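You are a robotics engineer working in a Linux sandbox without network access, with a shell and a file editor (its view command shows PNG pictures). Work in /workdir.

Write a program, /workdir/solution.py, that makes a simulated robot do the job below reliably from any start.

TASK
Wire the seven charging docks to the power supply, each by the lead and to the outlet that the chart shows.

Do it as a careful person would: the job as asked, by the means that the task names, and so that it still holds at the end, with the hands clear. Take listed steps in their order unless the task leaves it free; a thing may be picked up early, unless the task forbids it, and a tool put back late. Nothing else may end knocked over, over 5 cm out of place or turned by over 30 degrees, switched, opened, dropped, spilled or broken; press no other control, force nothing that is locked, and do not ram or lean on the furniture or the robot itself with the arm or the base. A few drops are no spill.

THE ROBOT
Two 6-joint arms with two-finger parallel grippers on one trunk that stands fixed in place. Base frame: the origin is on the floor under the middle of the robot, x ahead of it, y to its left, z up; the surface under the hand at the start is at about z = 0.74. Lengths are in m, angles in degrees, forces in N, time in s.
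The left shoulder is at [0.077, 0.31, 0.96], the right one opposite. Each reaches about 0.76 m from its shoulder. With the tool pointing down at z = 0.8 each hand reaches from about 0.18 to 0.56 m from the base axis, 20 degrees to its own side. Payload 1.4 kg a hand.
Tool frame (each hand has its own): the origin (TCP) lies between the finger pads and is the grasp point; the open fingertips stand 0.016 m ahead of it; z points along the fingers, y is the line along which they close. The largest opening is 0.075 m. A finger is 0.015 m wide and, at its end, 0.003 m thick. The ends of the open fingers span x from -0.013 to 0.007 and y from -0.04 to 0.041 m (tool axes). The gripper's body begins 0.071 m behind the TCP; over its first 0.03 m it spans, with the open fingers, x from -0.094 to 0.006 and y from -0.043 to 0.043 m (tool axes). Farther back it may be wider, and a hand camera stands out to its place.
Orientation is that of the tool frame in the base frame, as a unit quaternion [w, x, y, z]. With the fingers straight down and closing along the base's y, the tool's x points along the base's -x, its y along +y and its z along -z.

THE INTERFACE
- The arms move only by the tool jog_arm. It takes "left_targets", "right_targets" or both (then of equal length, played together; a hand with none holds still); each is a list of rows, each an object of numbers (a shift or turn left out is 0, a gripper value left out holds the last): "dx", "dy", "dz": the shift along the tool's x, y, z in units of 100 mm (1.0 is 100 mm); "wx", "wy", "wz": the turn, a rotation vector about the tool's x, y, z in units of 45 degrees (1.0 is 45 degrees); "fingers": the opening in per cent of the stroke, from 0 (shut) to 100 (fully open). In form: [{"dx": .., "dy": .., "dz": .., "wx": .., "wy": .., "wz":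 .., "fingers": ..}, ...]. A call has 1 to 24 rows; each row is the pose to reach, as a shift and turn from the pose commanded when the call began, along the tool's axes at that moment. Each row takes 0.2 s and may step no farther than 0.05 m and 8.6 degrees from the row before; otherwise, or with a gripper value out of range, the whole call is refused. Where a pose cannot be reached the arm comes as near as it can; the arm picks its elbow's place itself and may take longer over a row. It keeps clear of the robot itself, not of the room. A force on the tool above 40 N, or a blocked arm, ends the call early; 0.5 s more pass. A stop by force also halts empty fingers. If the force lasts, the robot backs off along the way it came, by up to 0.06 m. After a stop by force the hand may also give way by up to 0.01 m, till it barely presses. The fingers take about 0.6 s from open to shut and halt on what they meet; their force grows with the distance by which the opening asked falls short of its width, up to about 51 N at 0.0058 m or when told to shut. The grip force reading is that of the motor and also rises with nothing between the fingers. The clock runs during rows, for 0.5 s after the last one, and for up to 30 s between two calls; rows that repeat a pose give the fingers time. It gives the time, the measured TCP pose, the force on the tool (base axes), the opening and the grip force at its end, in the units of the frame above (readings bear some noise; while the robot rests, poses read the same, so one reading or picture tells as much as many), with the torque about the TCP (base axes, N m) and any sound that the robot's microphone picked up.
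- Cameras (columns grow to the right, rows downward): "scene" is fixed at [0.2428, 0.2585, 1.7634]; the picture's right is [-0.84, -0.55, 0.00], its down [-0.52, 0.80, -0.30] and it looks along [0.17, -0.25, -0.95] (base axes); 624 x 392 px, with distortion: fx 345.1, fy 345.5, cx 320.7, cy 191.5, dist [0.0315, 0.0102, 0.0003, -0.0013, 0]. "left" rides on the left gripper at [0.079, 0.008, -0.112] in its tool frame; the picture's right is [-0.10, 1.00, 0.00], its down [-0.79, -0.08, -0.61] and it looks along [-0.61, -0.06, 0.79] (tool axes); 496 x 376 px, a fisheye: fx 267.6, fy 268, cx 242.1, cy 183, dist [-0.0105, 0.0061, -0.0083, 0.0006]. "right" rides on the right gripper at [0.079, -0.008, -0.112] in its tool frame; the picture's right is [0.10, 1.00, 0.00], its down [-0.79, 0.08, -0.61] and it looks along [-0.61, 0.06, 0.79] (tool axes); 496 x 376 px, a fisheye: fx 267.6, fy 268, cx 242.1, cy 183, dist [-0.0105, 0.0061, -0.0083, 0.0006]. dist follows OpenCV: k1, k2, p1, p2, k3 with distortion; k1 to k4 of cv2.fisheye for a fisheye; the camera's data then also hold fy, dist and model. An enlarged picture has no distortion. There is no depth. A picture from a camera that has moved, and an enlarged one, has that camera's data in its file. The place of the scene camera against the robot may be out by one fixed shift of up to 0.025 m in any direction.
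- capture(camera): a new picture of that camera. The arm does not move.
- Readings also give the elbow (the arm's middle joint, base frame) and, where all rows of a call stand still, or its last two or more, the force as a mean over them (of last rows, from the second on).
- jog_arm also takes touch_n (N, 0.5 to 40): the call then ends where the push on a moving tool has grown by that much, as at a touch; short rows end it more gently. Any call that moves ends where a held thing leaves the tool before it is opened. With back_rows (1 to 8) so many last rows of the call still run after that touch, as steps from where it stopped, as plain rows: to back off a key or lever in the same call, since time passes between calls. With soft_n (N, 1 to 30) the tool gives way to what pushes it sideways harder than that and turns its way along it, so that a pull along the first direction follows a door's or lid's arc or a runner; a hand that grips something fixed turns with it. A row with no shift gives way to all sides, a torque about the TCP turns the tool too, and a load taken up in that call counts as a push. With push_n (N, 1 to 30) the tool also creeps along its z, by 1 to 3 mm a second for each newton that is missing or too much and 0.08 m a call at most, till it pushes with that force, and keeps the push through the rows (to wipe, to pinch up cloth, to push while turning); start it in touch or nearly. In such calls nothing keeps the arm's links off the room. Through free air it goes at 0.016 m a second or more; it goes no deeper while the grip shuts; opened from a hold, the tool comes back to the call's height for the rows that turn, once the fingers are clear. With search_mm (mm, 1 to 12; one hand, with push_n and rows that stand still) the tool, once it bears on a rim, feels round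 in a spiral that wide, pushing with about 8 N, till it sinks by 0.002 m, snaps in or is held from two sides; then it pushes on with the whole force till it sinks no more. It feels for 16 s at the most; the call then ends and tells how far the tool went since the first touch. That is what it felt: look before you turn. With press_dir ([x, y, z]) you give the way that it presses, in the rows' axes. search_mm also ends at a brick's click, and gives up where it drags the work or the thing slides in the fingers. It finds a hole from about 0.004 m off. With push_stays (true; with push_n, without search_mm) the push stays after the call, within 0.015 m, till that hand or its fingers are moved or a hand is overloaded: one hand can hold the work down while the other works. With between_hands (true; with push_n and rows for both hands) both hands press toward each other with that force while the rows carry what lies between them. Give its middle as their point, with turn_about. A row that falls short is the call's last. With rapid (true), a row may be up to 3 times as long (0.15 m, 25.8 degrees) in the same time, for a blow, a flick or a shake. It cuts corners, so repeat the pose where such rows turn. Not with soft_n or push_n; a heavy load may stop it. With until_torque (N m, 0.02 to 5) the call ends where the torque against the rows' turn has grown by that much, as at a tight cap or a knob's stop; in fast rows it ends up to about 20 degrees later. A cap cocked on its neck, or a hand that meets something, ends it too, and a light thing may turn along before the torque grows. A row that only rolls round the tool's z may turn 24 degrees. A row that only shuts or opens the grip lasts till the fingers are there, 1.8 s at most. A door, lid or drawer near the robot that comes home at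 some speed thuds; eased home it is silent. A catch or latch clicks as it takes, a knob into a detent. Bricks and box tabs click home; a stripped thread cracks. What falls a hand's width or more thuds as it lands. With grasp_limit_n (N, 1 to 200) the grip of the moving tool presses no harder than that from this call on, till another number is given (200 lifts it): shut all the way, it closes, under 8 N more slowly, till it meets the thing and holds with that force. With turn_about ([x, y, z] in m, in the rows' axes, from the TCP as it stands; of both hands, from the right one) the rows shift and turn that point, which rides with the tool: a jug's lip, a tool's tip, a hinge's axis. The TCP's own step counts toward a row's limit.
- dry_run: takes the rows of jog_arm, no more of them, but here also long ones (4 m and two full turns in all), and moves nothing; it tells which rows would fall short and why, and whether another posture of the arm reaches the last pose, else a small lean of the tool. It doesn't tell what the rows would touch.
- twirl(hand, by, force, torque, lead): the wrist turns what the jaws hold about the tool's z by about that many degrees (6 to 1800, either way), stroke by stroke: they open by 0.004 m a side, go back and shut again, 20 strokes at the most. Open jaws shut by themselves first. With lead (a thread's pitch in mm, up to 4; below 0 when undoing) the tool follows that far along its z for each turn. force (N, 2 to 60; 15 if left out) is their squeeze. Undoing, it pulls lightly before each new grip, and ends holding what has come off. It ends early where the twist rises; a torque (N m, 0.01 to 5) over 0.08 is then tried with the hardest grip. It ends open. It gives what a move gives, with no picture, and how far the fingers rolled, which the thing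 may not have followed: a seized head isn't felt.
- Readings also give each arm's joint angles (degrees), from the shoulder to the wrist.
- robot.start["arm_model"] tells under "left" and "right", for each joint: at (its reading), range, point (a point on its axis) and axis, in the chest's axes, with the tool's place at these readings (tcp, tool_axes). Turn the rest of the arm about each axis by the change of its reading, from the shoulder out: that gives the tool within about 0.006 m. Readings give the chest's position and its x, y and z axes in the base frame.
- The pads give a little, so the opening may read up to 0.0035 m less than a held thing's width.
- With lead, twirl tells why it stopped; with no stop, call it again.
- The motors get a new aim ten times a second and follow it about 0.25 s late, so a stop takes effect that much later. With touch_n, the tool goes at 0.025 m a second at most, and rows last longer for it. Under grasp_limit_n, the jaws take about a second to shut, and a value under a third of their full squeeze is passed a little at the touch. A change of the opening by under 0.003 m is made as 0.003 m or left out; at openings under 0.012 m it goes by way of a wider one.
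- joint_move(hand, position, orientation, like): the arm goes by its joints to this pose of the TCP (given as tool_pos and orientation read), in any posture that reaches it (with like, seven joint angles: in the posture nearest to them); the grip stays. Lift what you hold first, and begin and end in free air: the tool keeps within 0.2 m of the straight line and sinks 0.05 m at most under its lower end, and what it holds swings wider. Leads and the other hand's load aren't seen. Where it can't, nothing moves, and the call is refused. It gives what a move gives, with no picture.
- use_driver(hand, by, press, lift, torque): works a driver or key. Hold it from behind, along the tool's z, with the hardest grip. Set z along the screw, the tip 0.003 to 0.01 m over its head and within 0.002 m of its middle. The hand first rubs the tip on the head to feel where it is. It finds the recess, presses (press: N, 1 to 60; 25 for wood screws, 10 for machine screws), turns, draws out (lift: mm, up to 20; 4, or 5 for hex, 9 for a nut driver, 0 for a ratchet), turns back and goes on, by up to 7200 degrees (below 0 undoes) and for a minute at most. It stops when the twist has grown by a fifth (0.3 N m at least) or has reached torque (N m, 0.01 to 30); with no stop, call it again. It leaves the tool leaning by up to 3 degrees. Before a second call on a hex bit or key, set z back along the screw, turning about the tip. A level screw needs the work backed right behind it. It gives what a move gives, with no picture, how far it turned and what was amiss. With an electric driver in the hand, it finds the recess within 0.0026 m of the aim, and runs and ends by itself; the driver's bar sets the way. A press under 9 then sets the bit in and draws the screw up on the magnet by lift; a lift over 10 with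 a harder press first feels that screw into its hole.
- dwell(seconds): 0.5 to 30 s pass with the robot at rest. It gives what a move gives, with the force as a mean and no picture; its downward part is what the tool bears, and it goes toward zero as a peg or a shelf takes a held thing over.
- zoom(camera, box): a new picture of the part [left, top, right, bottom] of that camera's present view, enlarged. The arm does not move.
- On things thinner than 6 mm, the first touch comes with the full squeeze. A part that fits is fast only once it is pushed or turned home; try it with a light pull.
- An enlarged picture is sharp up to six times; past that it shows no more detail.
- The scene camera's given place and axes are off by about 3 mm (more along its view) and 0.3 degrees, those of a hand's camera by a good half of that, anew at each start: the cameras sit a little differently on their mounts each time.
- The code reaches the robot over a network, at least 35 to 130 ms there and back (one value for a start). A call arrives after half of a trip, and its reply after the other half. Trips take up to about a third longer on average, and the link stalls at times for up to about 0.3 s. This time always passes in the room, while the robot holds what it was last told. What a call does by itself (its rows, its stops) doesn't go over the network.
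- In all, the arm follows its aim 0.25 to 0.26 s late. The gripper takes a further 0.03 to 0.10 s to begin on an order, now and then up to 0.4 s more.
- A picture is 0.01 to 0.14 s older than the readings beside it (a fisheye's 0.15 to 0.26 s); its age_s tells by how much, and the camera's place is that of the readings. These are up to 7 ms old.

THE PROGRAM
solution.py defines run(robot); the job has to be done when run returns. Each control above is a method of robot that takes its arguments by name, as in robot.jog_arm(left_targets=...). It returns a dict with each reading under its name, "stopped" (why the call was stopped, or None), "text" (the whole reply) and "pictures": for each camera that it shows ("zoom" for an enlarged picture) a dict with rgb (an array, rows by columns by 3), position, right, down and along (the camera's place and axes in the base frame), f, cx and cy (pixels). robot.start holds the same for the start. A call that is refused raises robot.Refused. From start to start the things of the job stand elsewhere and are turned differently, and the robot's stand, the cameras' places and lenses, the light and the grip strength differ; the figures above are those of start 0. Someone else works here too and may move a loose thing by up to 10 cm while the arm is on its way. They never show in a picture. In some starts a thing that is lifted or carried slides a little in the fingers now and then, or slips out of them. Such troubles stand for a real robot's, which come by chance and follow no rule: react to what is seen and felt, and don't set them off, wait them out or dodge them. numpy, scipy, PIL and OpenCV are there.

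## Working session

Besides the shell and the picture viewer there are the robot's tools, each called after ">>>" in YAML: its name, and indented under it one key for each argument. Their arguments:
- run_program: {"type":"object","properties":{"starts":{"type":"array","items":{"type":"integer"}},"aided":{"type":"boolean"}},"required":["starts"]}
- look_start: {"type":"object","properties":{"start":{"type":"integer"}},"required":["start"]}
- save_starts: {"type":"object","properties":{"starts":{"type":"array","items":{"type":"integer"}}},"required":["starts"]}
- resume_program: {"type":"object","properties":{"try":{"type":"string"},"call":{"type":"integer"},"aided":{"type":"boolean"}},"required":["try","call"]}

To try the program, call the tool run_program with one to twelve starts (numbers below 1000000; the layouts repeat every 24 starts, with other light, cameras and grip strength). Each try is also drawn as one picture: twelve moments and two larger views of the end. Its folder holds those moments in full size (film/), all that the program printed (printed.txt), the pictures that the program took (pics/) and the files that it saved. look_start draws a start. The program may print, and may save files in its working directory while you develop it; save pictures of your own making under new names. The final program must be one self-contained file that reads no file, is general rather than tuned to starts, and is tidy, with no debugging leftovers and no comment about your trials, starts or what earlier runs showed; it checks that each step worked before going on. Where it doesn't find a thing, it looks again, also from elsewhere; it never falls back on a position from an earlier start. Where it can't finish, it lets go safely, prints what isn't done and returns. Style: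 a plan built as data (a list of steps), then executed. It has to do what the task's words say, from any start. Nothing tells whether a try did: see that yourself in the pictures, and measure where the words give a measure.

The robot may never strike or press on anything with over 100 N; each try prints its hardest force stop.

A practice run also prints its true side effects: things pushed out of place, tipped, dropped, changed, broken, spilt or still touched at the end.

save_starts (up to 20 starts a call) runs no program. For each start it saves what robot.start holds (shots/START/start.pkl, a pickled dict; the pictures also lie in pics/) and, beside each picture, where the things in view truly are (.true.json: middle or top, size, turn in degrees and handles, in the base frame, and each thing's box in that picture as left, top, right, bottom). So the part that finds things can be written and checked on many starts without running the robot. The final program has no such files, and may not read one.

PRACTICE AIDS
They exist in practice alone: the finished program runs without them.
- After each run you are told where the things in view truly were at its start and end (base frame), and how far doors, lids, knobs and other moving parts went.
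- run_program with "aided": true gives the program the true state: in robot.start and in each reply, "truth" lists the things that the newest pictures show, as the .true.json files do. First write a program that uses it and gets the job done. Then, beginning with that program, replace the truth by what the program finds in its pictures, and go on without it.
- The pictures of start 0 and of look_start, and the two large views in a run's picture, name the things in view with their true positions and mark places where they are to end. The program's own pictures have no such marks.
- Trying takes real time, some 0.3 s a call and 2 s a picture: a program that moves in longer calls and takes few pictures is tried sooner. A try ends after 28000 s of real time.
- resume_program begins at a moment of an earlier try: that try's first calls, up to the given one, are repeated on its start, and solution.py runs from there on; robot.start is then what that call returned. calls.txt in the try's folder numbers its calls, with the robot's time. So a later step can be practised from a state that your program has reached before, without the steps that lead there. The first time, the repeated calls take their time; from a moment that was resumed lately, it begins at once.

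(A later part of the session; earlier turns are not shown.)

```bash
cd /workdir; ls; ls src dev; wc -l src/*; cat dev/sum.sh dev/seg.sh dev/vw.py dev/build.sh
```

```text
__pycache__
dev
pics
runs
shots
solution.py
src
src_old14
src_old16
src_old17
src_old18
src_old20
src_old21
src_old22
src_old23
src_old25
src_old26
start0
v
dev:
__pycache__
build.sh
cal.pkl
checks.pkl
clean.py
end.py
exp1.py
exp2.py
exp3.py
exp4.py
exp5.py
fin.py
holds.pkl
holds2.pkl
holes0.py
ins.py
lay.py
lib0.py
mkresume.py
mont.py
off.py
pc.py
resume_133_633.pkl
resume_139_667.pkl
seg.sh
sim0.py
sim1.py
sum.sh
t1.py
t10.py
t11.py
t12.py
t13.py
t14.py
t15.py
t16.py
t17.py
t18.py
t19.py
t2.py
t20.py
t21.py
t3.py
t30.py
t31.py
t32.py
t33.py
t34.py
t35.py
t36.py
t37.py
t4.py
t40.py
t41.py
t42.py
t43.py
t44.py
t45.py
t46.py
t47.py
t5.py
t50.py
t51.py
t52.py
t53.py
t54.py
t55.py
t56.py
t57.py
t58.py
t59.py
t6.py
t60.py
t61.py
t62.py
t63.py
t64.py
t65.py
t66.py
t67.py
t7.py
t8.py
t9.py
tail_rec.py
vw.py
y0.py

src:
a_base.py
b_station.py
c_plugs.py
d_arm.py
e_cell.py
f_hand.py
g_job.py
  153 src/a_base.py
  142 src/b_station.py
  254 src/c_plugs.py
  321 src/d_arm.py
   68 src/e_cell.py
  310 src/f_hand.py
  486 src/g_job.py
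 1734 total
#!/bin/bash
# condensed story of a run
for d in /workdir/runs/$1*; do echo "## $(basename $d) $(grep MODE $d/printed.txt)"; 
python3 - $d/printed.txt <<'P'
import sys,re
out=[];cur=None
for l in open(sys.argv[1]):
    m=re.match(r"\[c(\d+) v(-?\d+)\] (.*)",l)
    if not m:
        if l.startswith(('not done','gave up')) or 'Error' in l: out.append('\n  '+l.strip())
        continue
    c,v,t=m.groups()
    if t.startswith('====='):
        n=t.split()[1]; a=re.sub(r"[()',]",'',' '.join(t.split()[2:])).replace('outlet ','o').replace(' dock','')
        if n in('get_bearings','finish','wire'): continue
        cur=' %s%s@%s'%({'connect':'','make_room':'room:','move_back':'back:'}.get(n,n+':'),a[:12],v)
        if n!='make_room': out.append(cur); cur=None
    else:
        k=None
        if t.startswith('TROUBLE'): k='[v%s %s]'%(v,t[8:].replace('the ','').replace(' plug','')[:40])
        elif t.startswith('put'): k='+put'
        elif t.startswith('socket'): k='.'
        elif t.startswith('tug'): k='+tug'
        elif t.startswith('draw out'): k='+DRAW'
        elif t.startswith('swing'): k='~'
        elif t.startswith('start over'): k=' OVER@'+v
        elif t.startswith('too wide'): k='+wide'
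        elif 'pop' in t: k='+POP'
        if k:
            if cur: out.append(cur); cur=None
            out.append(k)
print(''.join(out)[:int(2500)])
P
done
#!/bin/bash
# seg.sh run from to : printed lines between view numbers
awk -v a=$2 -v b=$3 '{ if (match($0,/ v-?[0-9]+\]/)) { v=substr($0,RSTART+2,RLENGTH-3)+0; if (v>=a && v<=b) print } }' /workdir/runs/$1/printed.txt | grep -v "stop: stopped in row . (.* hand): the arm was blocked;" | sed 's/  */ /g' | cut -c1-${4:-170}
exec(open('/workdir/dev/off.py').read())
ims=[]
for a in sys.argv[2:]:
    if 'start' in a: r=Run(a); continue
    im=cv2.imread(r.files[int(a)])[::-1,::-1].copy()
    cv2.putText(im,r.dir.split('/')[-1]+' v'+a+' '+r.views[int(a)]['tag'].split('/')[-1],(5,15),0,0.5,(0,255,255),1); ims.append(im)
mont(ims,'/workdir/v/a.png',int(sys.argv[1]),rot=False)
#!/bin/bash
cd /workdir
cat src/[a-z]_*.py dev/tail_rec.py > solution.py
echo "MODE='${1:-A}'" >> solution.py
python3 -m py_compile solution.py
```

```bash
cd /workdir; cat src/g_job.py
```

```text
# ------------------------------------------------------------------------------------ the job

ENDS = {colour: (f"outlet {outlet}", f"{dock} dock") for outlet, colour, dock in CHART}
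LEADS = {socket: colour for colour, sockets in ENDS.items() for socket in sockets}
MATES = {socket: mate for sockets in ENDS.values() for socket, mate in (sockets, sockets[::-1])}

# A way to take a plug: to "insert" it at once, to "move" it first, or to "tug" it by its cable.
# The fingers close on the place, which is back along the lead from the plug; the hold is that
# place in the tool frame.
Grip = collections.namedtuple("Grip", "cost purpose plug arm place hold back", defaults=[0.0])

# A step of the plan: the name of one of Job's methods, its arguments, and how often it may be tried.
Step = collections.namedtuple("Step", "action arguments attempts")


class Job:
    """Knows where the plugs lie and which are in, and carries out the plan's steps."""

    def __init__(self, robot):
        self.arms = {name: Arm(robot, name) for name in ("left", "right")}
        self.arms["left"].partner, self.arms["right"].partner = self.arms["right"], self.arms["left"]
        self.ready = []  # the arms that know where the station is
        self.lying = {colour: [] for colour in COLOURS}  # loose plugs, the last seen at the end
        self.plugged = set()
        self.home = set()  # the sockets whose plugs the last check saw fully in
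        self.tried = []  # the grips made since the last plug went in
        self.misses = collections.Counter()  # for each lead, the tries to fetch a plug that failed in a row
        self.attempted = set()  # the sockets that a plug has been brought to
        self.overview = None
        self.openings = itertools.cycle((OPENING, 34 * MM))  # so that a finger gets past a hanging cable
        self.stagger = itertools.cycle((0, 35 * MM, -35 * MM))  # so that no search repeats the last one

    def use(self, arm):
        """Gets the other arm out of this one's way."""
        park(arm.partner)
        return arm

    def nearest_arm(self, y):
        if not self.ready:
            raise Trouble("neither hand has found the station")
        return min(self.ready, key=lambda arm: abs(apply(arm.base, [0, arm.side * 0.31, 0])[1] - y))

    def wired(self):
        """The colours of the leads that are plugged in at one end or both."""
        return {LEADS[socket] for socket in self.plugged}

    def anchors(self, colour):
        """The sockets that a lead is plugged into."""
        return [socket for socket in self.plugged if LEADS[socket] == colour]

    def loose_ends(self, colour):
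        return 2 - len(self.anchors(colour))

    # Finding plugs.

    def loose_plugs(self, view, colour, area):
        """The plugs of a lead that a picture shows lying in an area, not those in sockets."""
        eye = view.camera[:3, 3]
        homes = [seated(socket, short)[:3, 3] for socket in self.anchors(colour) for short in (0, 14 * MM)]
        found = [(merit, plug) for merit, plug in find_plugs(view, colour, area)
                 if all(np.linalg.norm(np.cross(home - eye, unit(plug[:3, 3] - eye))) > 11 * MM for home in homes)]
        return [plug for rank, (merit, plug) in enumerate(found[:self.loose_ends(colour)])
                if rank == 0 or merit > 1.35]

    def survey(self, y, colours, arm, x=-215 * MM, tilt=0.0):
        """Looks down on the table round y and notes the loose plugs of these colours there."""
        spots = [(hand, tool_pose([x, y * share, 160 * MM], tilt))
                 for share in (1, 0.8, 0.6) for hand in (arm, self.nearest_arm(y))]
        arm, spot = next(((hand, spot) for hand, spot in spots if hand.reaches(spot)), (None, None))
        if arm is None:
            return []
        self.use(arm).move(spot, pace=45 * MM, opening=STROKE)
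        area = (x - 85 * MM, 65 * MM, max(y - 170 * MM, -385 * MM), min(y + 170 * MM, 425 * MM))
        self.overview = arm.look([(depth, side, TABLE) for depth in area[:2] for side in area[2:]])
        seen = []
        for colour in colours:
            found = self.loose_plugs(self.overview, colour, area)
            others = [plug for plug in self.lying[colour] if all(distance(plug, new) > 25 * MM for new in found)]
            self.lying[colour] = (others + found)[-2:]
            seen += found
        say("survey", arm.name, round(y * 1000), *[c + show(p) for c in colours for p in self.lying[c] if any(p is q for q in seen)])
        return seen

    def find(self, colour, toward):
        """Looks for the loose plugs of a lead: where they were last, then all over the table."""
        known = [plug[1, 3] for plug in self.lying[colour]] or [toward]
        hint = np.mean([y for y in known if abs(y - known[-1]) < 120 * MM])
        arm = self.nearest_arm(toward)
        sweep = np.arange(-300, 301, 100) * MM + next(self.stagger)
        for y in dict.fromkeys([hint, toward, *sorted(sweep, key=lambda y: abs(y - hint))]):
            seen = (self.survey(y, [colour], arm) or self.survey(y, [colour], arm, -140 * MM, 12 * DEG)
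                    or self.inspect(arm, colour, plug_pose(-60 * MM, y, TABLE + RADIUS, 0))[0])
            if seen:
                return seen
        raise Trouble(f"no loose {colour} plug is in sight")

    def inspect(self, arm, colour, plug):
        """Looks down on a plug and its cable from close by. Returns the plugs there and the picture."""
        heading = (heading_of(plug) + np.pi / 2) % np.pi - np.pi / 2
        spots = ((hand, tool_pose(plug[:3, 3] + turn([0, 0, heading * share]) @ [-back * MM, 0, 125 * MM],
                                  tilt * DEG, heading * share))
                 for share in (1, 0.5, 0) for hand in (arm, self.nearest_arm(plug[1, 3]))
                 for back, tilt in ((40, 0), (25, 10), (0, 0), (60, 20), (100, 20)))
        arm, spot = next(((hand, spot) for hand, spot in spots
                          if clearance(spot, self.plugged) > 10 * MM and hand.reaches(spot)), (None, None))
        view = self.overview
        if arm is not None:
            self.use(arm).move(spot, pace=40 * MM, opening=STROKE)
            tail = plug[:3, 3] + turn([0, 0, heading]) @ [-120 * MM, 0, 0]
            view = arm.look(np.vstack([box_round(plug[:3, 3], [45 * MM, 65 * MM, 0]), tail]))
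        x, y = plug[:2, 3]
        return self.loose_plugs(view, colour, (x - 50 * MM, x + 50 * MM, y - 60 * MM, y + 60 * MM)), view

    # Choosing how to take a plug and where to put it.

    def can_grasp(self, arm, place, hold):
        tools = [shifted(tool_for(place, hold), UP * rise * MM) for rise in (0, 75, 20, 40)]
        return all(clearance(tool, self.plugged) > 1 * MM for tool in tools) and all(map(arm.reaches, tools[:2]))

    def body_grips(self, view, colour, plug, socket):
        """Ways to take a plug by its body, dearer the more other things lie on it or beside it."""
        own, others = lead_masks(view, colour)
        leads = np.maximum(own, others)
        straight = {(arm, tilt): 0.04 * (not can_insert(arm, socket, holding(tilt * DEG), 58 * DEG))
                    for arm in self.ready for tilt in (30, 36, 22) if socket}
        for behind, reverse in itertools.product((3, 1, 6, -3, -7), (False, True)):
            xs = (np.arange(-9, 12) - behind) * (1 - 2 * reverse)
            near, wide = (max(share_of(view, leads, plug, xs, side * np.arange(10, far)) for side in (-1, 1))
                          for far in (15, 23))
            crowding = (1.3 * share_of(view, others, plug, xs, range(-6, 7), 3) + 0.5 * max(0, wide - 0.45)
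                        + 0.4 * share_of(view, others, plug, range(-14, 20), range(-6, 7), 3))
            for arm, tilt, shallow in itertools.product(self.ready, (30, 36, 22, 43, 12, 3), (False, True)):
                hold = holding(tilt * DEG, behind * MM, 3.5 * MM * shallow, reverse)
                cost = (crowding + (0.04 + 0.15 * near if shallow else 0.35 * near) + 0.002 * abs(behind - 3)
                        + 0.002 * abs(tilt - 30) + 0.3 * reverse)
                yield Grip(cost + 0.2, "move", plug, arm, plug, hold)
                if (arm, tilt) in straight and behind > 0 and not reverse:
                    yield Grip(cost + straight[arm, tilt], "insert", plug, arm, plug, hold)

    def cable_grips(self, view, colour, plug, stretch):
        """Ways to take a traced stretch of a plug's cable where it lies bare on the table."""
        own, others = lead_masks(view, colour)
        leads, beside = np.maximum(own, others), np.r_[-12:-4, 5:13]
        tugs = sum(grip.purpose == "tug" for grip in self.tried)
        for back, frame in stretch:
            place = shifted(frame, UP * (TABLE + CABLE - frame[2, 3]))
            cost = (0.27 + 0.08 * tugs + 0.6 * (1 - share_of(view, own, frame, range(-9, 10), [0]))
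                    + share_of(view, leads, frame, range(-10, 17), beside) + 0.7 * back - 0.035)
            for arm, tilt, reverse in itertools.product(self.ready, (3, 20), (False, True)):
                hold = holding(tilt * DEG, 0, 0, reverse)
                yield Grip(cost + 0.002 * tilt + 0.2 * reverse, "tug", plug, arm, place, hold, back)

    def choose(self, view, colour, plugs, toward, socket, sure=True):
        """The cheapest grip that an arm can make.

        Plugs that are not surely seen are only tugged. So, by preference, is a plug whose cable
        runs under a wired lead: lifting it would thread one through the other.
        """
        def price(grip):
            tool = tool_for(grip.place, grip.hold)
            gaps = np.array([distance(tool, tool_for(old.place, old.hold)) for old in self.tried])
            handy = self.nearest_arm(toward[1] if grip.purpose == "insert" else grip.plug[1, 3])
            return (grip.cost + 0.5 * np.linalg.norm(grip.plug[:3, 3] - toward) + 0.02 * (grip.arm is not handy)
                    + np.sum(0.03 * np.exp(-(gaps / (3 * MM)) ** 2) + 0.13 * np.exp(-(gaps / (14 * MM)) ** 2)))

        grips, covers = [], self.wired() - {colour}
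        bight = [(LENGTH - back, frame @ pose(turn(UP * np.pi))) for anchor in self.anchors(colour)
                 for back, frame in trace_cable(self.overview, colour, seated(anchor), 280 * MM)[42:-1]]
        for plug in plugs:
            depth = last_crossing(view, colour, plug, covers, 125 * MM)
            drag = 2 * abs(plug[1, 3] - toward[1]) + 0.35 * (self.loose_ends(colour) == 2 and depth > HALF + STRIDE)
            say("crossing", round(depth * 1000))
            ways = [*self.cable_grips(view, colour, plug, trace_cable(view, colour, plug, 125 * MM)[5:-1]),
                    *self.cable_grips(self.overview, colour, plug, bight),
                    *(self.body_grips(view, colour, plug, socket) if sure else ())]
            grips += [way._replace(cost=way.cost + drag * (way.back < depth)) for way in ways]
        for grip in sorted(grips, key=price):
            if self.can_grasp(grip.arm, grip.place, grip.hold):
                if grip.purpose != "insert" or can_insert(grip.arm, socket, grip.hold):
                    return grip
        raise Trouble(f"no hand can get at the {colour} plug")

    def free_spot(self, colour, grip, wish, socket, facing=0.0):
        """A bare place near wish for a gripped plug, from where it can be taken to its socket."""
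        own, others = lead_masks(self.overview, colour)
        taken = np.maximum(0.3 * own, others)
        room = np.stack(np.broadcast_arrays(np.arange(-24, 27, 3)[:, None], np.arange(-18, 19, 2), 0), axis=-1) * MM
        plugs = np.array([other[:3, 3] for others in self.lying.values() for other in others] + [grip.plug[:3, 3]])
        options = []
        headings = np.array([0, -30, 30, -60, 60, -90, 90]) * DEG
        for x, y, heading in itertools.product(range(-155, -45, 15), range(-320, 321, 10), headings):
            spot = plug_pose(x * MM, y * MM, TABLE + RADIUS, heading)
            slack = all(distance(tool_for(spot, grip.hold), seated(anchor)) + grip.back < LENGTH - 75 * MM
                        for anchor in self.anchors(colour))
            if slack and np.linalg.norm(plugs - spot[:3, 3], axis=1).min() > 30 * MM:
                pixels = self.overview.project(apply(spot, room))
                crowd = sample(taken, pixels).mean() + 0.1 * (1 - self.overview.inside(pixels).mean())
                cost = np.linalg.norm(spot[:2, 3] - wish) + 0.5 * crowd + 0.08 * abs(heading - facing)
                options.append((cost, spot))
        takers = [(arm, holding(tilt * DEG)) for arm in self.ready for tilt in (30, 36)
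                  if socket is None or can_insert(arm, socket, holding(tilt * DEG))]
        fallback = None
        for _, spot in sorted(options, key=lambda option: option[0])[:1500]:
            if self.can_grasp(grip.arm, spot, grip.hold):
                if any(self.can_grasp(arm, shifted(spot, [0, -arm.side * 20 * MM, 0]), hold) for arm, hold in takers):
                    return spot
                fallback = spot if fallback is None else fallback
        if fallback is None:
            raise Trouble("there is no place to lay the plug down")
        return fallback

    def note_move(self, colour, plug, spot=None):
        """Notes that a plug is gone from its place, and where it lies now."""
        self.lying[colour] = [other for other in self.lying[colour] if distance(other, plug) > 20 * MM]
        self.lying[colour] += [] if spot is None else [spot]

    def take(self, colour, plugs, toward, landing, socket=None):
        """Picks up one of these plugs, or only tugs it free. Returns the grip; None after a tug.

        A lead that lies under a wired one, or out at the side, is drawn out to landing. So are the
        last two leads, which have been pushed about and may be twisted.
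        """
        rough = min(plugs, key=lambda plug: np.linalg.norm(plug[:3, 3] - toward)
                    + 0.06 * sum(distance(old.plug, plug) < 20 * MM for old in self.tried))
        seen, view = self.inspect(self.nearest_arm((rough[1, 3] + toward[1]) / 2), colour, rough)
        grip = self.choose(view, colour, seen or [rough], toward, socket, bool(seen))
        say("choice", grip.purpose, grip.arm.name, "%.2f" % grip.cost, show(grip.plug), len(seen), "place", show(grip.place), "hold", show(tool_pose([0, 0, 0], TILT) @ grip.hold))
        self.tried.append(grip)
        arm, plug = self.use(grip.arm), grip.plug
        if grip.purpose == "tug":
            ahead = min(grip.back, 70 * MM)
            hold = grip.hold @ pose(position=[ahead, 0, RADIUS - CABLE])
            x, y, _ = apply(grip.place, [ahead - 70 * MM, 0, 0])
            wish = [min(x, CLEAR - 15 * MM), y]
            spot = self.free_spot(colour, grip._replace(hold=hold), wish, socket, heading_of(grip.place))
            say("tug", colour, show(spot))
            grasp_cable(arm, colour, grip.place, grip.hold)
            self.note_move(colour, plug, spot)
            tug(arm, colour, hold, spot)
            return None
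        astray = self.loose_ends(colour) == 2 and (
            max(abs(other[1, 3]) for other in plugs) > ASIDE
            or last_crossing(self.overview, colour, plug, self.wired(), 190 * MM) > HALF + STRIDE)
        hold = grasp(arm, colour, plug, grip.hold, view.camera[:3, 3] - plug[:3, 3])
        arm.move(backed_off(arm, arm.tool, 12 * MM, 20 * MM), backed_off(arm, arm.tool, 40 * MM, 36 * MM), pace=10 * MM)
        hold, view = check_hold(arm, colour, hold)
        draped = share_of(view, lead_masks(view, colour)[1], arm.tool @ hold, range(-12, 14), range(-5, 6), 6) > 0.06
        if is_firm(arm, hold) and not draped:
            hold = arm.centre_on(hold)
        fit = (grip.purpose == "insert" and not draped and is_firm(arm, hold, 1 * MM)
               and can_insert(arm, socket, hold, 36 * DEG, 4 * MM))
        say("fit", fit, "draped", draped)
        self.note_move(colour, plug)
        late = fit and self.loose_ends(colour) == 2 and len(self.wired()) >= len(COLOURS) - 2
        if (astray or late) and is_firm(arm, hold):
            self.lay_on_top(arm, colour, landing, toward[1])
        return grip._replace(hold=hold, purpose="insert" if fit else "move")

    def lay_on_top(self, arm, colour, landing, toward):
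        say("draw out", landing * 1000)
        self.lying[colour] = [plug_pose(LANDING, landing, TABLE + RADIUS, 0)]
        draw_out(arm, colour, landing, toward)

    def put(self, colour, grip, wish, socket=None):
        spot = self.free_spot(colour, grip, wish, socket)
        say("put", colour, show(spot))
        self.lying[colour].append(spot)
        lay_down(grip.arm, colour, grip.hold, spot)

    # The steps of the plan.

    def get_bearings(self, hand):
        """Learns where the station is for one hand, and where the plugs lie on its side."""
        arm = self.use(self.arms[hand])
        calibrate(arm)
        if arm not in self.ready:
            self.ready.append(arm)
        for y in (70 * MM, 230 * MM):
            self.survey(arm.side * y, COLOURS, arm)

    def move_back(self, colour):
        """Lays the plugs of a lead behind the place where the loops of other leads will lie."""
        for _ in range(4):
            known = [plug[1, 3] for plug in self.lying[colour]] or [0.0]
            plugs = [plug for plug in self.find(colour, known[-1])
                     if plug[0, 3] < BRINK or (plug[0, 3] > CLEAR + 25 * MM and abs(plug[1, 3]) < ASIDE)
                     or last_crossing(self.overview, colour, plug, self.wired(), 125 * MM) > HALF + STRIDE]
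            if not plugs:
                return
            plug = max(plugs, key=lambda plug: (plug[0, 3] < BRINK, plug[0, 3]))
            wish = np.array([CLEAR - 10 * MM, np.clip(plug[1, 3], -300 * MM, 300 * MM)])
            grip = self.take(colour, [plug], np.r_[wish, TABLE], wish[1])
            if grip:
                self.put(colour, grip, wish)

    def wire(self, colour, *sockets):
        """Connects both ends of a lead. If the second plug cannot be fetched, it starts over."""
        if self.misses[colour] >= 2 and self.loose_ends(colour) == 1:
            self.misses[colour] = 0
            self.start_over(*self.anchors(colour))
        for socket in sockets:
            self.connect(socket)

    def connect(self, socket):
        """Fetches a loose plug of the right lead and puts it into a socket."""
        colour, mouth, mate = LEADS[socket], SOCKETS[socket], MATES[socket]
        if socket in self.plugged:
            return
        say("=====", "connect", (socket,))
        if socket in self.attempted:
            self.attempted.remove(socket)
            short = self.shortfalls({socket})[socket]
            if short is not None:
                return self.reseat(socket, short)
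        self.misses[colour] += 1
        for _ in range(6):
            grip = self.take(colour, self.find(colour, mouth[1]), mouth, landing_for(socket), socket)
            if grip and grip.purpose == "insert":
                break
            if grip:
                self.put(colour, grip, (grip.arm.tool @ grip.hold)[:2, 3], socket)
        else:
            raise Trouble(f"the {colour} plug cannot be brought to {socket}")
        self.misses[colour] = 0
        low, high = sorted((grip.arm.tool[1, 3], mouth[1]))
        waiting = [plug[1, 3] for other in COLOURS if other != colour and self.loose_ends(other)
                   for plug in self.lying[other]]
        if abs(SOCKETS[mate][1] - mouth[1]) < 100 * MM and any(low < y < high for y in waiting):
            say("swing")
            swing_over(grip.arm, colour, mouth[1], (220 if mate in self.plugged else 150) * MM)
        self.plug_in(grip.arm, grip.hold, socket)

    def plug_in(self, arm, hold, socket):
        self.attempted.add(socket)
        insert(arm, LEADS[socket], socket, hold)
        if "snap" not in arm.sounds:
            let_go(arm)
            raise Trouble(f"the {LEADS[socket]} plug did not snap into {socket}")
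        self.attempted.remove(socket)
        self.plugged.add(socket)
        self.tried.clear()
        let_go(arm)

    def take_seated(self, socket, short):
        """Grips the plug that stands this far out of a socket. Returns the arm and the hold, if any."""
        options = [(arm, holding(tilt * DEG)) for tilt in (30, 36, 22) for arm in self.ready]
        arm, hold = next(((arm, hold) for arm, hold in options if can_insert(arm, socket, hold)), options[0])
        self.use(arm).move(shifted(tool_for(seated(socket), hold), [-40 * MM, 0, 110 * MM]), pace=40 * MM)
        if find_socket(hover(arm, seated(socket), hold, OPENING), SOCKETS[socket]) is None:
            return arm, grasp(arm, LEADS[socket], seated(socket, short), hold, opening=next(self.openings))
        self.plugged.discard(socket)
        withdraw(arm)
        return arm, None

    def start_over(self, socket):
        """Pulls a plug out again, draws its lead out of what it is tangled in, and puts it back."""
        colour, mouth = LEADS[socket], SOCKETS[socket]
        say("start over", socket)
        arm, hold = self.take_seated(socket, 0.0)
        if hold is None:
            return
        if not (is_firm(arm, hold) and pull_out(arm, hold, mouth)):
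            return let_go(arm)
        self.plugged.discard(socket)
        haul(arm, colour, tool_for(shifted(seated(socket, 40 * MM), UP * 25 * MM), hold))
        hold, _ = check_hold(arm, colour, hold)
        self.lay_on_top(arm, colour, landing_for(socket), mouth[1])
        self.plug_in(arm, hold, socket)

    def shortfalls(self, sockets):
        """How far the plug in each of these sockets stands out, as seen from above; None if absent."""
        readings, empty = collections.defaultdict(list), set()
        for y in np.array([200, 70, -70, -200, -270, -135, 0, 135, 270]) * MM:
            near = {socket for socket in self.plugged | sockets if abs(SOCKETS[socket][1] - y) < 135 * MM}
            if all(readings[socket] for socket in near & sockets - empty):
                continue
            arm = self.use(self.nearest_arm(y))
            spots = [tool_pose([x * MM, y, 203 * MM], tilt * DEG) for x in (-5, -35, -65) for tilt in (15, 22)]
            arm.move(next(filter(arm.reaches, spots), spots[-1]), pace=45 * MM, opening=STROKE)
            view = arm.look(box_round([20 * MM, y, 27 * MM], [60 * MM, 150 * MM, 35 * MM]))
            for socket, short in standing_out(view, near).items():
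                leads = np.maximum(*lead_masks(view, LEADS[socket]))
                if short is not None:
                    readings[socket].append(short)
                elif share_of(view, leads, seated(socket), range(-10, 6), range(-4, 5)) < 0.4:
                    empty.add(socket)
        say("shortfalls", {s: np.round(np.array(r) * 1000, 1).tolist() for s, r in sorted(readings.items())}, empty)
        return {socket: min(readings[socket]) if readings[socket] else None if socket in empty else 3 * MM
                for socket in sockets}

    def reseat(self, socket, short):
        """Grips a plug that has crept out of its socket and pushes it home again."""
        arm, hold = self.take_seated(socket, short)
        if hold is None:
            return self.connect(socket)
        if is_firm(arm, hold):
            push_home(arm, hold, SOCKETS[socket])
        self.plugged.add(socket)
        let_go(arm)

    def check_all(self):
        """Looks at every socket, and mends what is not right."""
        tolerances = {socket: (0.9 if "dock" in socket else 0.6) * MM for socket in SOCKETS}
        for laps_left in range(6, -1, -1):
            shorts = self.shortfalls(SOCKETS.keys())
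            self.plugged = {socket for socket, short in shorts.items() if short is not None}
            self.home = {socket for socket in self.plugged if -2 * MM < shorts[socket] < tolerances[socket]}
            if len(self.home) == len(SOCKETS) or laps_left == 0:
                return
            unwired = [colour for colour in COLOURS if self.loose_ends(colour)]
            proud = sorted(self.plugged - self.home)
            for colour in unwired:
                self.carry_out(Step("wire", (colour, *ENDS[colour]), 3))
            for socket in proud if not unwired or laps_left == 1 else ():
                tolerances[socket] = min(1.5 * tolerances[socket], 2 * MM)
                self.carry_out(Step("reseat", (socket, shorts[socket]), 2))

    def finish(self):
        """Takes both hands clear of the work."""
        for arm in self.arms.values():
            park(arm)

    def carry_out(self, step):
        """Carries out a step, freeing the hands after each miss. Returns why it failed, or None."""
        reason = None
        for _ in range(step.attempts):
            say("=====", step[0], step[1])
            try:
                return getattr(self, step.action)(*step.arguments)
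            except (Trouble, np.linalg.LinAlgError) as trouble:
                say("TROUBLE", trouble)
                reason = str(trouble)
                for arm in self.ready:
                    free_hand(arm)
        return reason


def landing_for(socket):
    """The y at which a lead's second plug is best laid down before the first goes into this socket."""
    side = SOCKETS[MATES[socket]][1]
    return np.clip(side + np.sign(side - SOCKETS[socket][1]) * 30 * MM, -220 * MM, 220 * MM)


def standing_out(view, sockets):
    """How far the plugs in these sockets stand out, against the deepest ones; None if unseen."""
    slack = np.r_[6 * MM, 4 * MM, 0.3 * MM, 1e-6, 2 * DEG, 2 * DEG]
    fits = {socket: max((fit_plug(view, LEADS[socket], seated(socket, short), slack, 6 * MM) for short in (0, 6 * MM)),
                        key=lambda fit: fit[1]) for socket in sockets}
    seen = [socket for socket in sockets if fits[socket][1] > 0.45]
    if not seen:
        return dict.fromkeys(sockets)
    homes = np.array([seated(socket)[:3, 3] for socket in seen])
    pixels = view.project([fits[socket][0][:3, 3] for socket in seen])
    prior, shorts = view.camera, np.zeros(len(seen))
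    for _ in range(4):
        deep = shorts <= max(0.25 * MM, shorts.min())
        fit_camera(view, homes[deep], pixels[deep], prior, np.r_[[2 * MM] * 3, [0.4 * DEG] * 3], 0.6)
        shorts = np.array([home[0] - view.on_plane(pixel, 2, home[2])[0] for home, pixel in zip(homes, pixels)])
    return dict.fromkeys(sockets) | dict(zip(seen, shorts))


def make_plan():
    """The steps of the job.

    The order keeps finished loops off the leads that still wait, and fills each outlet before
    the cable of the dock above it comes to hang in the way.
    """
    order = ("red", "green", "white", "orange", "purple", "yellow", "blue")
    near = dict.fromkeys(order[:3], ("blue", "yellow")) | {"orange": ("purple",)}
    plan = [Step("get_bearings", (hand,), 5) for hand in ("left", "right")]
    for colour in order:
        plan += [Step("move_back", (other,), 2) for other in near.get(colour, ())]
        plan += [Step("wire", (colour, *ENDS[colour]), 8)]
    return plan + [Step("check_all", (), 3), Step("finish", (), 5)]


def run(robot):
    job = Job(robot)
    for step in make_plan():
        trouble = job.carry_out(step)
        if trouble:
            print(f"gave up on {step.action}({', '.join(step.arguments)}): {trouble}")
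    for socket in SOCKETS:
        if socket not in job.home:
            print(f"not done: no {LEADS[socket]} plug is seen to be fully in {socket}")
    print(f"{len(job.home)} of {len(SOCKETS)} plugs are seen to be fully in")
```

```bash
cd /workdir; cat src/f_hand.py
```

```text
# ------------------------------------------------------------------------- handling one plug

OPENING = 22 * MM
GRIPPED = (12 * MM, 14.4 * MM)  # the opening that is read with a plug's body alone in the fingers
EMPTY = 0.5 * MM  # an opening under this means that the fingers hold nothing
HEEL = np.array([6 * MM, 0, 16 * MM])  # the rear corner of the fingertips, in the tool frame
CARRY = 80 * MM  # the height at which a plug clears the station's sockets and the other leads
CLEAR = -135 * MM  # plugs this far back lie behind the loops of the leads that are wired
LANDING = -120 * MM  # where the hanging plug of a lifted lead is set down
BRINK = -235 * MM  # plugs farther back than this may be pushed off the table
ASIDE = 340 * MM  # plugs this far to the side lie beyond those loops
AT_REST = np.r_[4 * MM, 4 * MM, 1.5 * MM, 1e-6, 3 * DEG, 3 * DEG]  # slack of a plug seen before
IN_HAND = np.r_[4 * MM, 2 * MM, 1.5 * MM, 1e-6, 6 * DEG, 2 * DEG]  # slack of a held plug


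def holding(tilt=TILT, behind=3 * MM, shallower=0.0, reverse=False):
    """The pose of a held plug in the tool frame, with the fingertips behind its middle."""
    plug = plug_pose(behind + 16 * MM * np.sin(tilt), 0, -11 * MM - shallower, np.pi * reverse)
    return np.linalg.inv(tool_pose([0, 0, 0], tilt)) @ plug


def seated(socket, short=0.0):
    """The pose of a plug in a socket, or this far short of it."""
    return pose(position=SOCKETS[socket] - [HALF + short, 0, 0])


def tool_for(plug, hold):
    return plug @ np.linalg.inv(hold)


def is_firm(arm, hold, margin=0.0):
    """Whether the fingers have a plug's body so squarely that it cannot slip under a push."""
    along, _, height = apply(np.linalg.inv(hold), HEEL)
    return (abs(along + 7.5 * MM) < 8.5 * MM - margin and height < 1 * MM - margin
            and 12.9 * MM < arm.width < GRIPPED[1])


def can_insert(arm, socket, hold, elbow=45 * DEG, room=7 * MM):
    tool = tool_for(seated(socket), hold)
    above = shifted(tool, [-42 * MM, 0, CARRY - SOCKETS[socket][2]])
    return clearance(tool) > room and arm.reaches(tool, elbow) and arm.reaches(above, elbow)


def backed_off(arm, tool, rise, back):
    """A pose above this one and behind it, as far as the arm has room for that."""
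    forward = unit(np.cross(tool[:3, 1], UP))
    spots = [shifted(tool, UP * rise - forward * back * share) for share in (1, 0.6, 0.3, 0)]
    return next(filter(arm.reaches, spots), spots[-1])


def hover(arm, place, hold, opening):
    """Comes in from behind, under what hangs over a place, and looks at it from close by."""
    tool = tool_for(place, hold)
    arm.move(backed_off(arm, tool, 75 * MM, 40 * MM), opening=opening)
    arm.move(backed_off(arm, tool, 30 * MM, 14 * MM), pace=20 * MM)
    return arm.look(box_round(place[:3, 3] + UP * 5 * MM, [34 * MM, 30 * MM, 17 * MM]))


def close_on(arm, place, hold):
    """Lowers the fingers the last of the way round a plug or a cable, and shuts them."""
    cradle, middle = hold[:3, 3], place[:3, 3]
    arm.move(shifted(tool_for(place, hold), UP * 12 * MM), pace=10 * MM)
    arm.trim(cradle, middle, place[:3, :2].T, 1 * MM)
    arm.creep(cradle, middle, free=False)
    short = (apply(arm.tool, cradle) - middle)[2]
    if short > 2 * MM:
        arm.creep(cradle, middle - UP * min(short, 5 * MM), free=False)
    say("down", round(short * 1000, 1), (apply(arm.tool, cradle) - middle) * 1000)
    arm.grip(0)


def grasp(arm, colour, plug, hold, sight=UP, opening=OPENING):
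    """Comes down on a plug and closes on it. Returns its pose in the hand.

    The plug may lie higher than was thought, along the line of sight on which it was seen.
    """
    view = hover(arm, plug, hold, opening)
    x, y = plug[:2, 3]
    priors = [shifted(plug, sight / sight[2] * rise * MM) for rise in (0, 6, 12)]
    priors += [other for _, other in find_plugs(view, colour, (x - 16 * MM, x + 16 * MM, y - 16 * MM, y + 16 * MM))
               if other[:3, 0] @ plug[:3, 0] > 0.9 and abs((other[:3, 3] - plug[:3, 3]) @ plug[:3, 1]) < 9 * MM]
    fits = [fit_plug(view, colour, prior, AT_REST, 5 * MM) for prior in priors]
    say("hover", *[show(p) + " %.2f" % a for p, a in fits])
    plug, agreement = max(fits, key=lambda fit: fit[1] - 0.01 * (fit[0][2, 3] + distance(fit[0], plug)) / MM)
    if agreement < 0.4:
        raise Trouble(f"the {colour} plug is no longer where it was")
    close_on(arm, plug, hold)
    if arm.width > GRIPPED[1]:
        say("too wide", arm.width)
        arm.grip(OPENING - 2 * MM)
        arm.creep(hold[:3, 3], plug[:3, 3] + UP * 3.5 * MM, free=False)
        arm.grip(0)
    say("grip", arm.width)
    if arm.width < GRIPPED[0]:
        raise Trouble(f"the fingers missed the {colour} plug")
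    slip = (np.linalg.inv(plug) @ arm.tool @ hold)[:3, 3]
    return hold @ pose(position=-slip * [1, 0, 1])


def grasp_cable(arm, colour, place, hold):
    """Comes down on a cable and closes on it. The white one may not show in the hand's shade."""
    view = hover(arm, place, hold, 17 * MM)
    (own, others), offsets = lead_masks(view, colour), np.arange(-9, 9.1, 0.5)
    shares = [share_of(view, own, place, range(-6, 7), offset + np.arange(-2.5, 3)) - 0.02 * abs(offset)
              for offset in offsets]
    say("cable", offsets[np.argmax(shares)], round(max(shares), 2))
    if max(shares) > 0.4:
        place = shifted(place, place[:3, 1] * offsets[np.argmax(shares)] * MM)
    elif colour != "white" or share_of(view, others, place, range(-6, 7), range(-6, 7)) > 0.1:
        raise Trouble(f"the {colour} cable is no longer where it was")
    close_on(arm, place, hold)
    say("grip", arm.width)
    if not EMPTY < arm.width < 2.8 * MM or (arm.tool @ hold - place)[2, 3] > 7.5 * MM:
        raise Trouble(f"the fingers do not have the {colour} cable alone")


def check_hold(arm, colour, hold, also=()):
    """Measures how the plug sits in the fingers. Returns that and the picture."""
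    view = arm.look(np.vstack([apply(arm.tool @ hold, box_round([0, 0, 0], [20 * MM, 16 * MM, 14 * MM])), *also]))
    fits = [fit_plug(view, colour, arm.tool @ shifted(hold, [0, aside, 0]), IN_HAND, tool=arm.tool)
            for aside in (0, -4 * MM, 4 * MM)]
    plug, agreement = fits[np.argmax([agreement for _, agreement in fits] - np.array([0, 0.15, 0.15]))]
    say("held", show(tool_pose([0, 0, 0], TILT) @ np.linalg.inv(arm.tool) @ plug), round(agreement, 2), "heel", apply(np.linalg.inv(plug) @ arm.tool, HEEL) * 1000, "expected", apply(np.linalg.inv(hold), HEEL) * 1000, "w", arm.width)
    if arm.width < GRIPPED[0] or agreement < 0.4:
        raise Trouble(f"the {colour} plug sits badly in the fingers")
    return np.linalg.inv(arm.tool) @ plug, view


def haul(arm, colour, *tools, pace=25 * MM):
    """Takes what the hand holds through these poses in stages, feeling for a snagged lead."""
    least = GRIPPED[0] if arm.width > GRIPPED[0] else EMPTY
    for tool in tools:
        for stage in stages(arm.tool, tool, 70 * MM):
            if not arm.joints_for(stage)[1] and tool is not tools[-1]:
                continue
            before = arm.tool
            arm.move(stage, pace=pace)
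            say("  haul", show(arm.tool @ holding()), "strain %.1f" % (arm.strain / DEG), arm.width)
            if arm.width < least:
                raise Trouble(f"the {colour} lead slipped out of the fingers")
            if arm.strain > 5 * DEG:
                arm.move(before, free=False)
                raise Trouble(f"the {colour} lead is snagged")


def carry(arm, colour, hold, goal, height):
    """Takes the held plug over to goal at this height."""
    rise = height - (arm.tool @ hold)[2, 3]
    lift = [backed_off(arm, arm.tool, rise, 0.3 * rise)] if rise > 12 * MM else []
    over = [tool_for(shifted(goal, UP * (height - goal[2, 3])), hold)] if height > goal[2, 3] + 8 * MM else []
    haul(arm, colour, *lift, *over, tool_for(goal, hold))


def aloft(arm, x, y, z, tilts=(30, 45, 60, 75, 90)):
    """A pose that the arm reaches at this height, as near to x and y as it can."""
    spots = (tool_pose([x + ahead * MM, y + arm.side * aside * MM, z], tilt * DEG)
             for aside in range(0, 300, 30) for ahead in (0, 20, 40) for tilt in tilts)
    for spot in filter(arm.reaches, spots):
        return spot
    raise Trouble(f"the {arm.name} arm does not reach that high")


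def swing_over(arm, colour, y, height):
    """Takes the held plug sideways in an arc, so that its cable is lifted over the other leads."""
    rise = max(CARRY - arm.tool[2, 3], 0)
    haul(arm, colour, backed_off(arm, arm.tool, rise, 0.3 * rise), aloft(arm, -55 * MM, y, height))


def draw_out(arm, colour, side, toward):
    """Lifts a lead by the held plug till it hangs clear of the others, and lays it on top of them.

    The plug is tipped up as it rises, so that what lies on it slides off. The other plug comes
    down at y = side. The hand goes back as that one touches the table, which keeps it from sliding
    to the table's edge, and ends beside it, on the side of toward.
    """
    x, y = min(arm.tool[0, 3], -80 * MM), np.clip(arm.tool[1, 3], -330 * MM, 330 * MM)
    offset = np.copysign(max(abs(toward - side) / 2, 60 * MM), toward - side)
    up = [aloft(arm, x, y, z * MM, (75, 60, 45, 90)) for z in (130, 250, 360, 460, 560)]
    down = [aloft(arm, LANDING + ahead * MM, side, z * MM)
            for ahead, z in ((30, 560), (30, 460), (30, 370), (-50, 260))]
    haul(arm, colour, *up, *down, aloft(arm, LANDING + 20 * MM, side + offset, 130 * MM))


def withdraw(arm):
    """Lifts a hand above the leads."""
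    rise = 115 * MM - arm.tool[2, 3]
    if rise > 10 * MM:
        arm.move(backed_off(arm, arm.tool, rise, 35 * MM))


def let_go(arm):
    """Opens the fingers a little and lifts them clear."""
    arm.relax()
    arm.grip(OPENING)
    arm.move(backed_off(arm, arm.tool, 36 * MM, 9 * MM), pace=12 * MM, free=False)
    withdraw(arm)


def lay_down(arm, colour, hold, spot):
    far = np.linalg.norm(difference(spot, arm.tool @ hold)[:2]) > 80 * MM
    carry(arm, colour, hold, shifted(spot, UP * 12 * MM), 50 * MM if far else 20 * MM)
    arm.creep(hold[:3, 3], spot[:3, 3] + UP * 1 * MM, free=False)
    let_go(arm)


def tug(arm, colour, hold, spot):
    """Draws a plug by its held cable out from under what lies on it, and trails it to a spot."""
    out = shifted(arm.tool, UP * 10 * MM - (arm.tool @ hold)[:3, 0] * 35 * MM)
    end = shifted(tool_for(spot, hold), UP * 8 * MM)
    way = [out] if arm.reaches(out) and clearance(out) > 0 else []
    if abs(difference(end, (way or [arm.tool])[0])[:3] @ spot[:3, 1]) > 25 * MM:
        way.append(shifted(end, UP * 25 * MM + spot[:3, 0] * 45 * MM))
    haul(arm, colour, *way, end, pace=15 * MM)
    let_go(arm)


def push(arm, hold, mouth, depth, forces):
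    """Pushes the held plug along the socket's axis. Returns how far its tip is from the mouth."""
    tip = apply(hold, TIP)
    arm.press(tool_for(pose(position=mouth - TIP + [depth, 0, 0]), hold), tip, forces)
    say("  push", forces, (apply(arm.tool, tip) - mouth) * 1000, arm.width, arm.sounds)
    return apply(arm.tool, tip) - mouth


def is_straight(arm, hold, off):
    """Whether a firmly held plug, with its tip this far from a mouth, is on the socket's axis."""
    return np.abs(off[1:]).max() < 5 * MM and is_firm(arm, hold)


def push_home(arm, hold, mouth):
    """Pushes ever harder while the plug stays on the socket's axis. Returns whether it snapped in."""
    arm.sounds = ""
    for depth, forces, deepest in ((8, (4, 4), 14), (10, (8, 11, 11), 18), (11, (11, 15, 18, 20, 20), 20),
                                   (12, (12, 18, 23, 26, 26), 22)):
        off = push(arm, hold, mouth, depth * MM, forces)
        if "snap" in arm.sounds or off[0] > deepest * MM or not is_straight(arm, hold, off):
            break
    return "snap" in arm.sounds


def push_if_caught(arm, hold, mouth):
    """Draws back lightly, and pushes hardest if the socket holds the plug. Returns whether it does."""
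    off = push(arm, hold, mouth, -10 * MM, (0, 0))
    caught = off[0] > 0 and is_straight(arm, hold, off)
    if caught:
        push(arm, hold, mouth, 12 * MM, (10, 18, 20) if "snap" in arm.sounds else (10, 18, 24, 28, 30))
    return caught


def pull_out(arm, hold, mouth):
    """Pulls ever harder on the held plug. Returns whether it came out of its socket."""
    out = any(push(arm, hold, mouth, 6 * MM, [-force] * 3)[0] < 0 for force in (3, 6, 9, 12, 16, 20, 25))
    arm.relax()
    return out


def insert(arm, colour, socket, gripped):
    """Lines the held plug up with the socket by sight and pushes it in till it snaps."""
    mouth = seen = SOCKETS[socket]
    across, hold = np.eye(3)[1:], gripped

    def line_up():
        arm.move(tool_for(seated(socket, 32 * MM), hold), tool_for(seated(socket, 22 * MM), hold), pace=8 * MM)

    def measure():
        measured, view = check_hold(arm, colour, gripped, box_round(mouth, [0, 10 * MM, 10 * MM]))
        if not (is_firm(arm, measured) and can_insert(arm, socket, measured, 33 * DEG, 2 * MM)):
            raise Trouble(f"the {colour} plug has shifted in the fingers")
        return measured, view

    carry(arm, colour, hold, seated(socket, 42 * MM), CARRY)
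    line_up()
    take_bearings(arm, arm.look(box=WIDE))
    for aside in np.array([(0, 0, -0.6), (0, 0, -2), (0, 0, 1), (0, 2, -1), (0, -2, -1)]) * MM:
        hold, view = measure()
        if np.linalg.norm(difference(arm.tool @ hold, seated(socket))[4:]) > 2.5 * DEG:
            line_up()
            hold, view = measure()
        pixel = find_socket(view, mouth)
        seen = seen if pixel is None else view.on_plane(pixel, 0, mouth[0])
        goal, tip = seen + aside, apply(hold, TIP)
        say("socket", pixel is not None, (goal - mouth) * 1000, "tip", (apply(arm.tool, tip) - goal) * 1000, "bias", arm.bias / DEG, "elbow %d" % (arm.joints[2] / DEG))
        arm.trim(tip, goal, across, 1.5 * MM)
        arm.creep(tip, goal - [3 * MM, 0, 0])
        arm.trim(tip, goal, across)
        say("near", (apply(arm.tool, tip) - goal) * 1000)
        if np.abs(across @ (apply(arm.tool, tip) - goal)).max() < 2 * MM:
            arm.creep(tip, goal + [7 * MM, 0, 0], free=False)
            say("poke", (apply(arm.tool, tip) - goal) * 1000)
            if push_home(arm, hold, goal) or push_if_caught(arm, hold, goal):
                return
        line_up()
    raise Trouble(f"the {colour} plug does not go into {socket}")


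def free_hand(arm):
    """Lays down whatever a hand holds after a step went wrong, and lifts it."""
    x, y, z = arm.tool[:3, 3]
    if EMPTY < arm.width < 16 * MM and z > 5 * MM:
        spots = [tool_pose([min(x, back), y, TABLE + 23 * MM], tilt)
                 for back in (CLEAR, -90 * MM) for tilt in (TILT, 0)]
        down = next(filter(arm.reaches, spots), spots[2])
        with contextlib.suppress(Trouble):
            arm.move(shifted(arm.tool, [down[0, 3] - x, 0, 0]), down, pace=15 * MM, free=False)
    with contextlib.suppress(Trouble):
        if arm.width < OPENING - 1 * MM or z < 20 * MM:
            let_go(arm)
        withdraw(arm)
```

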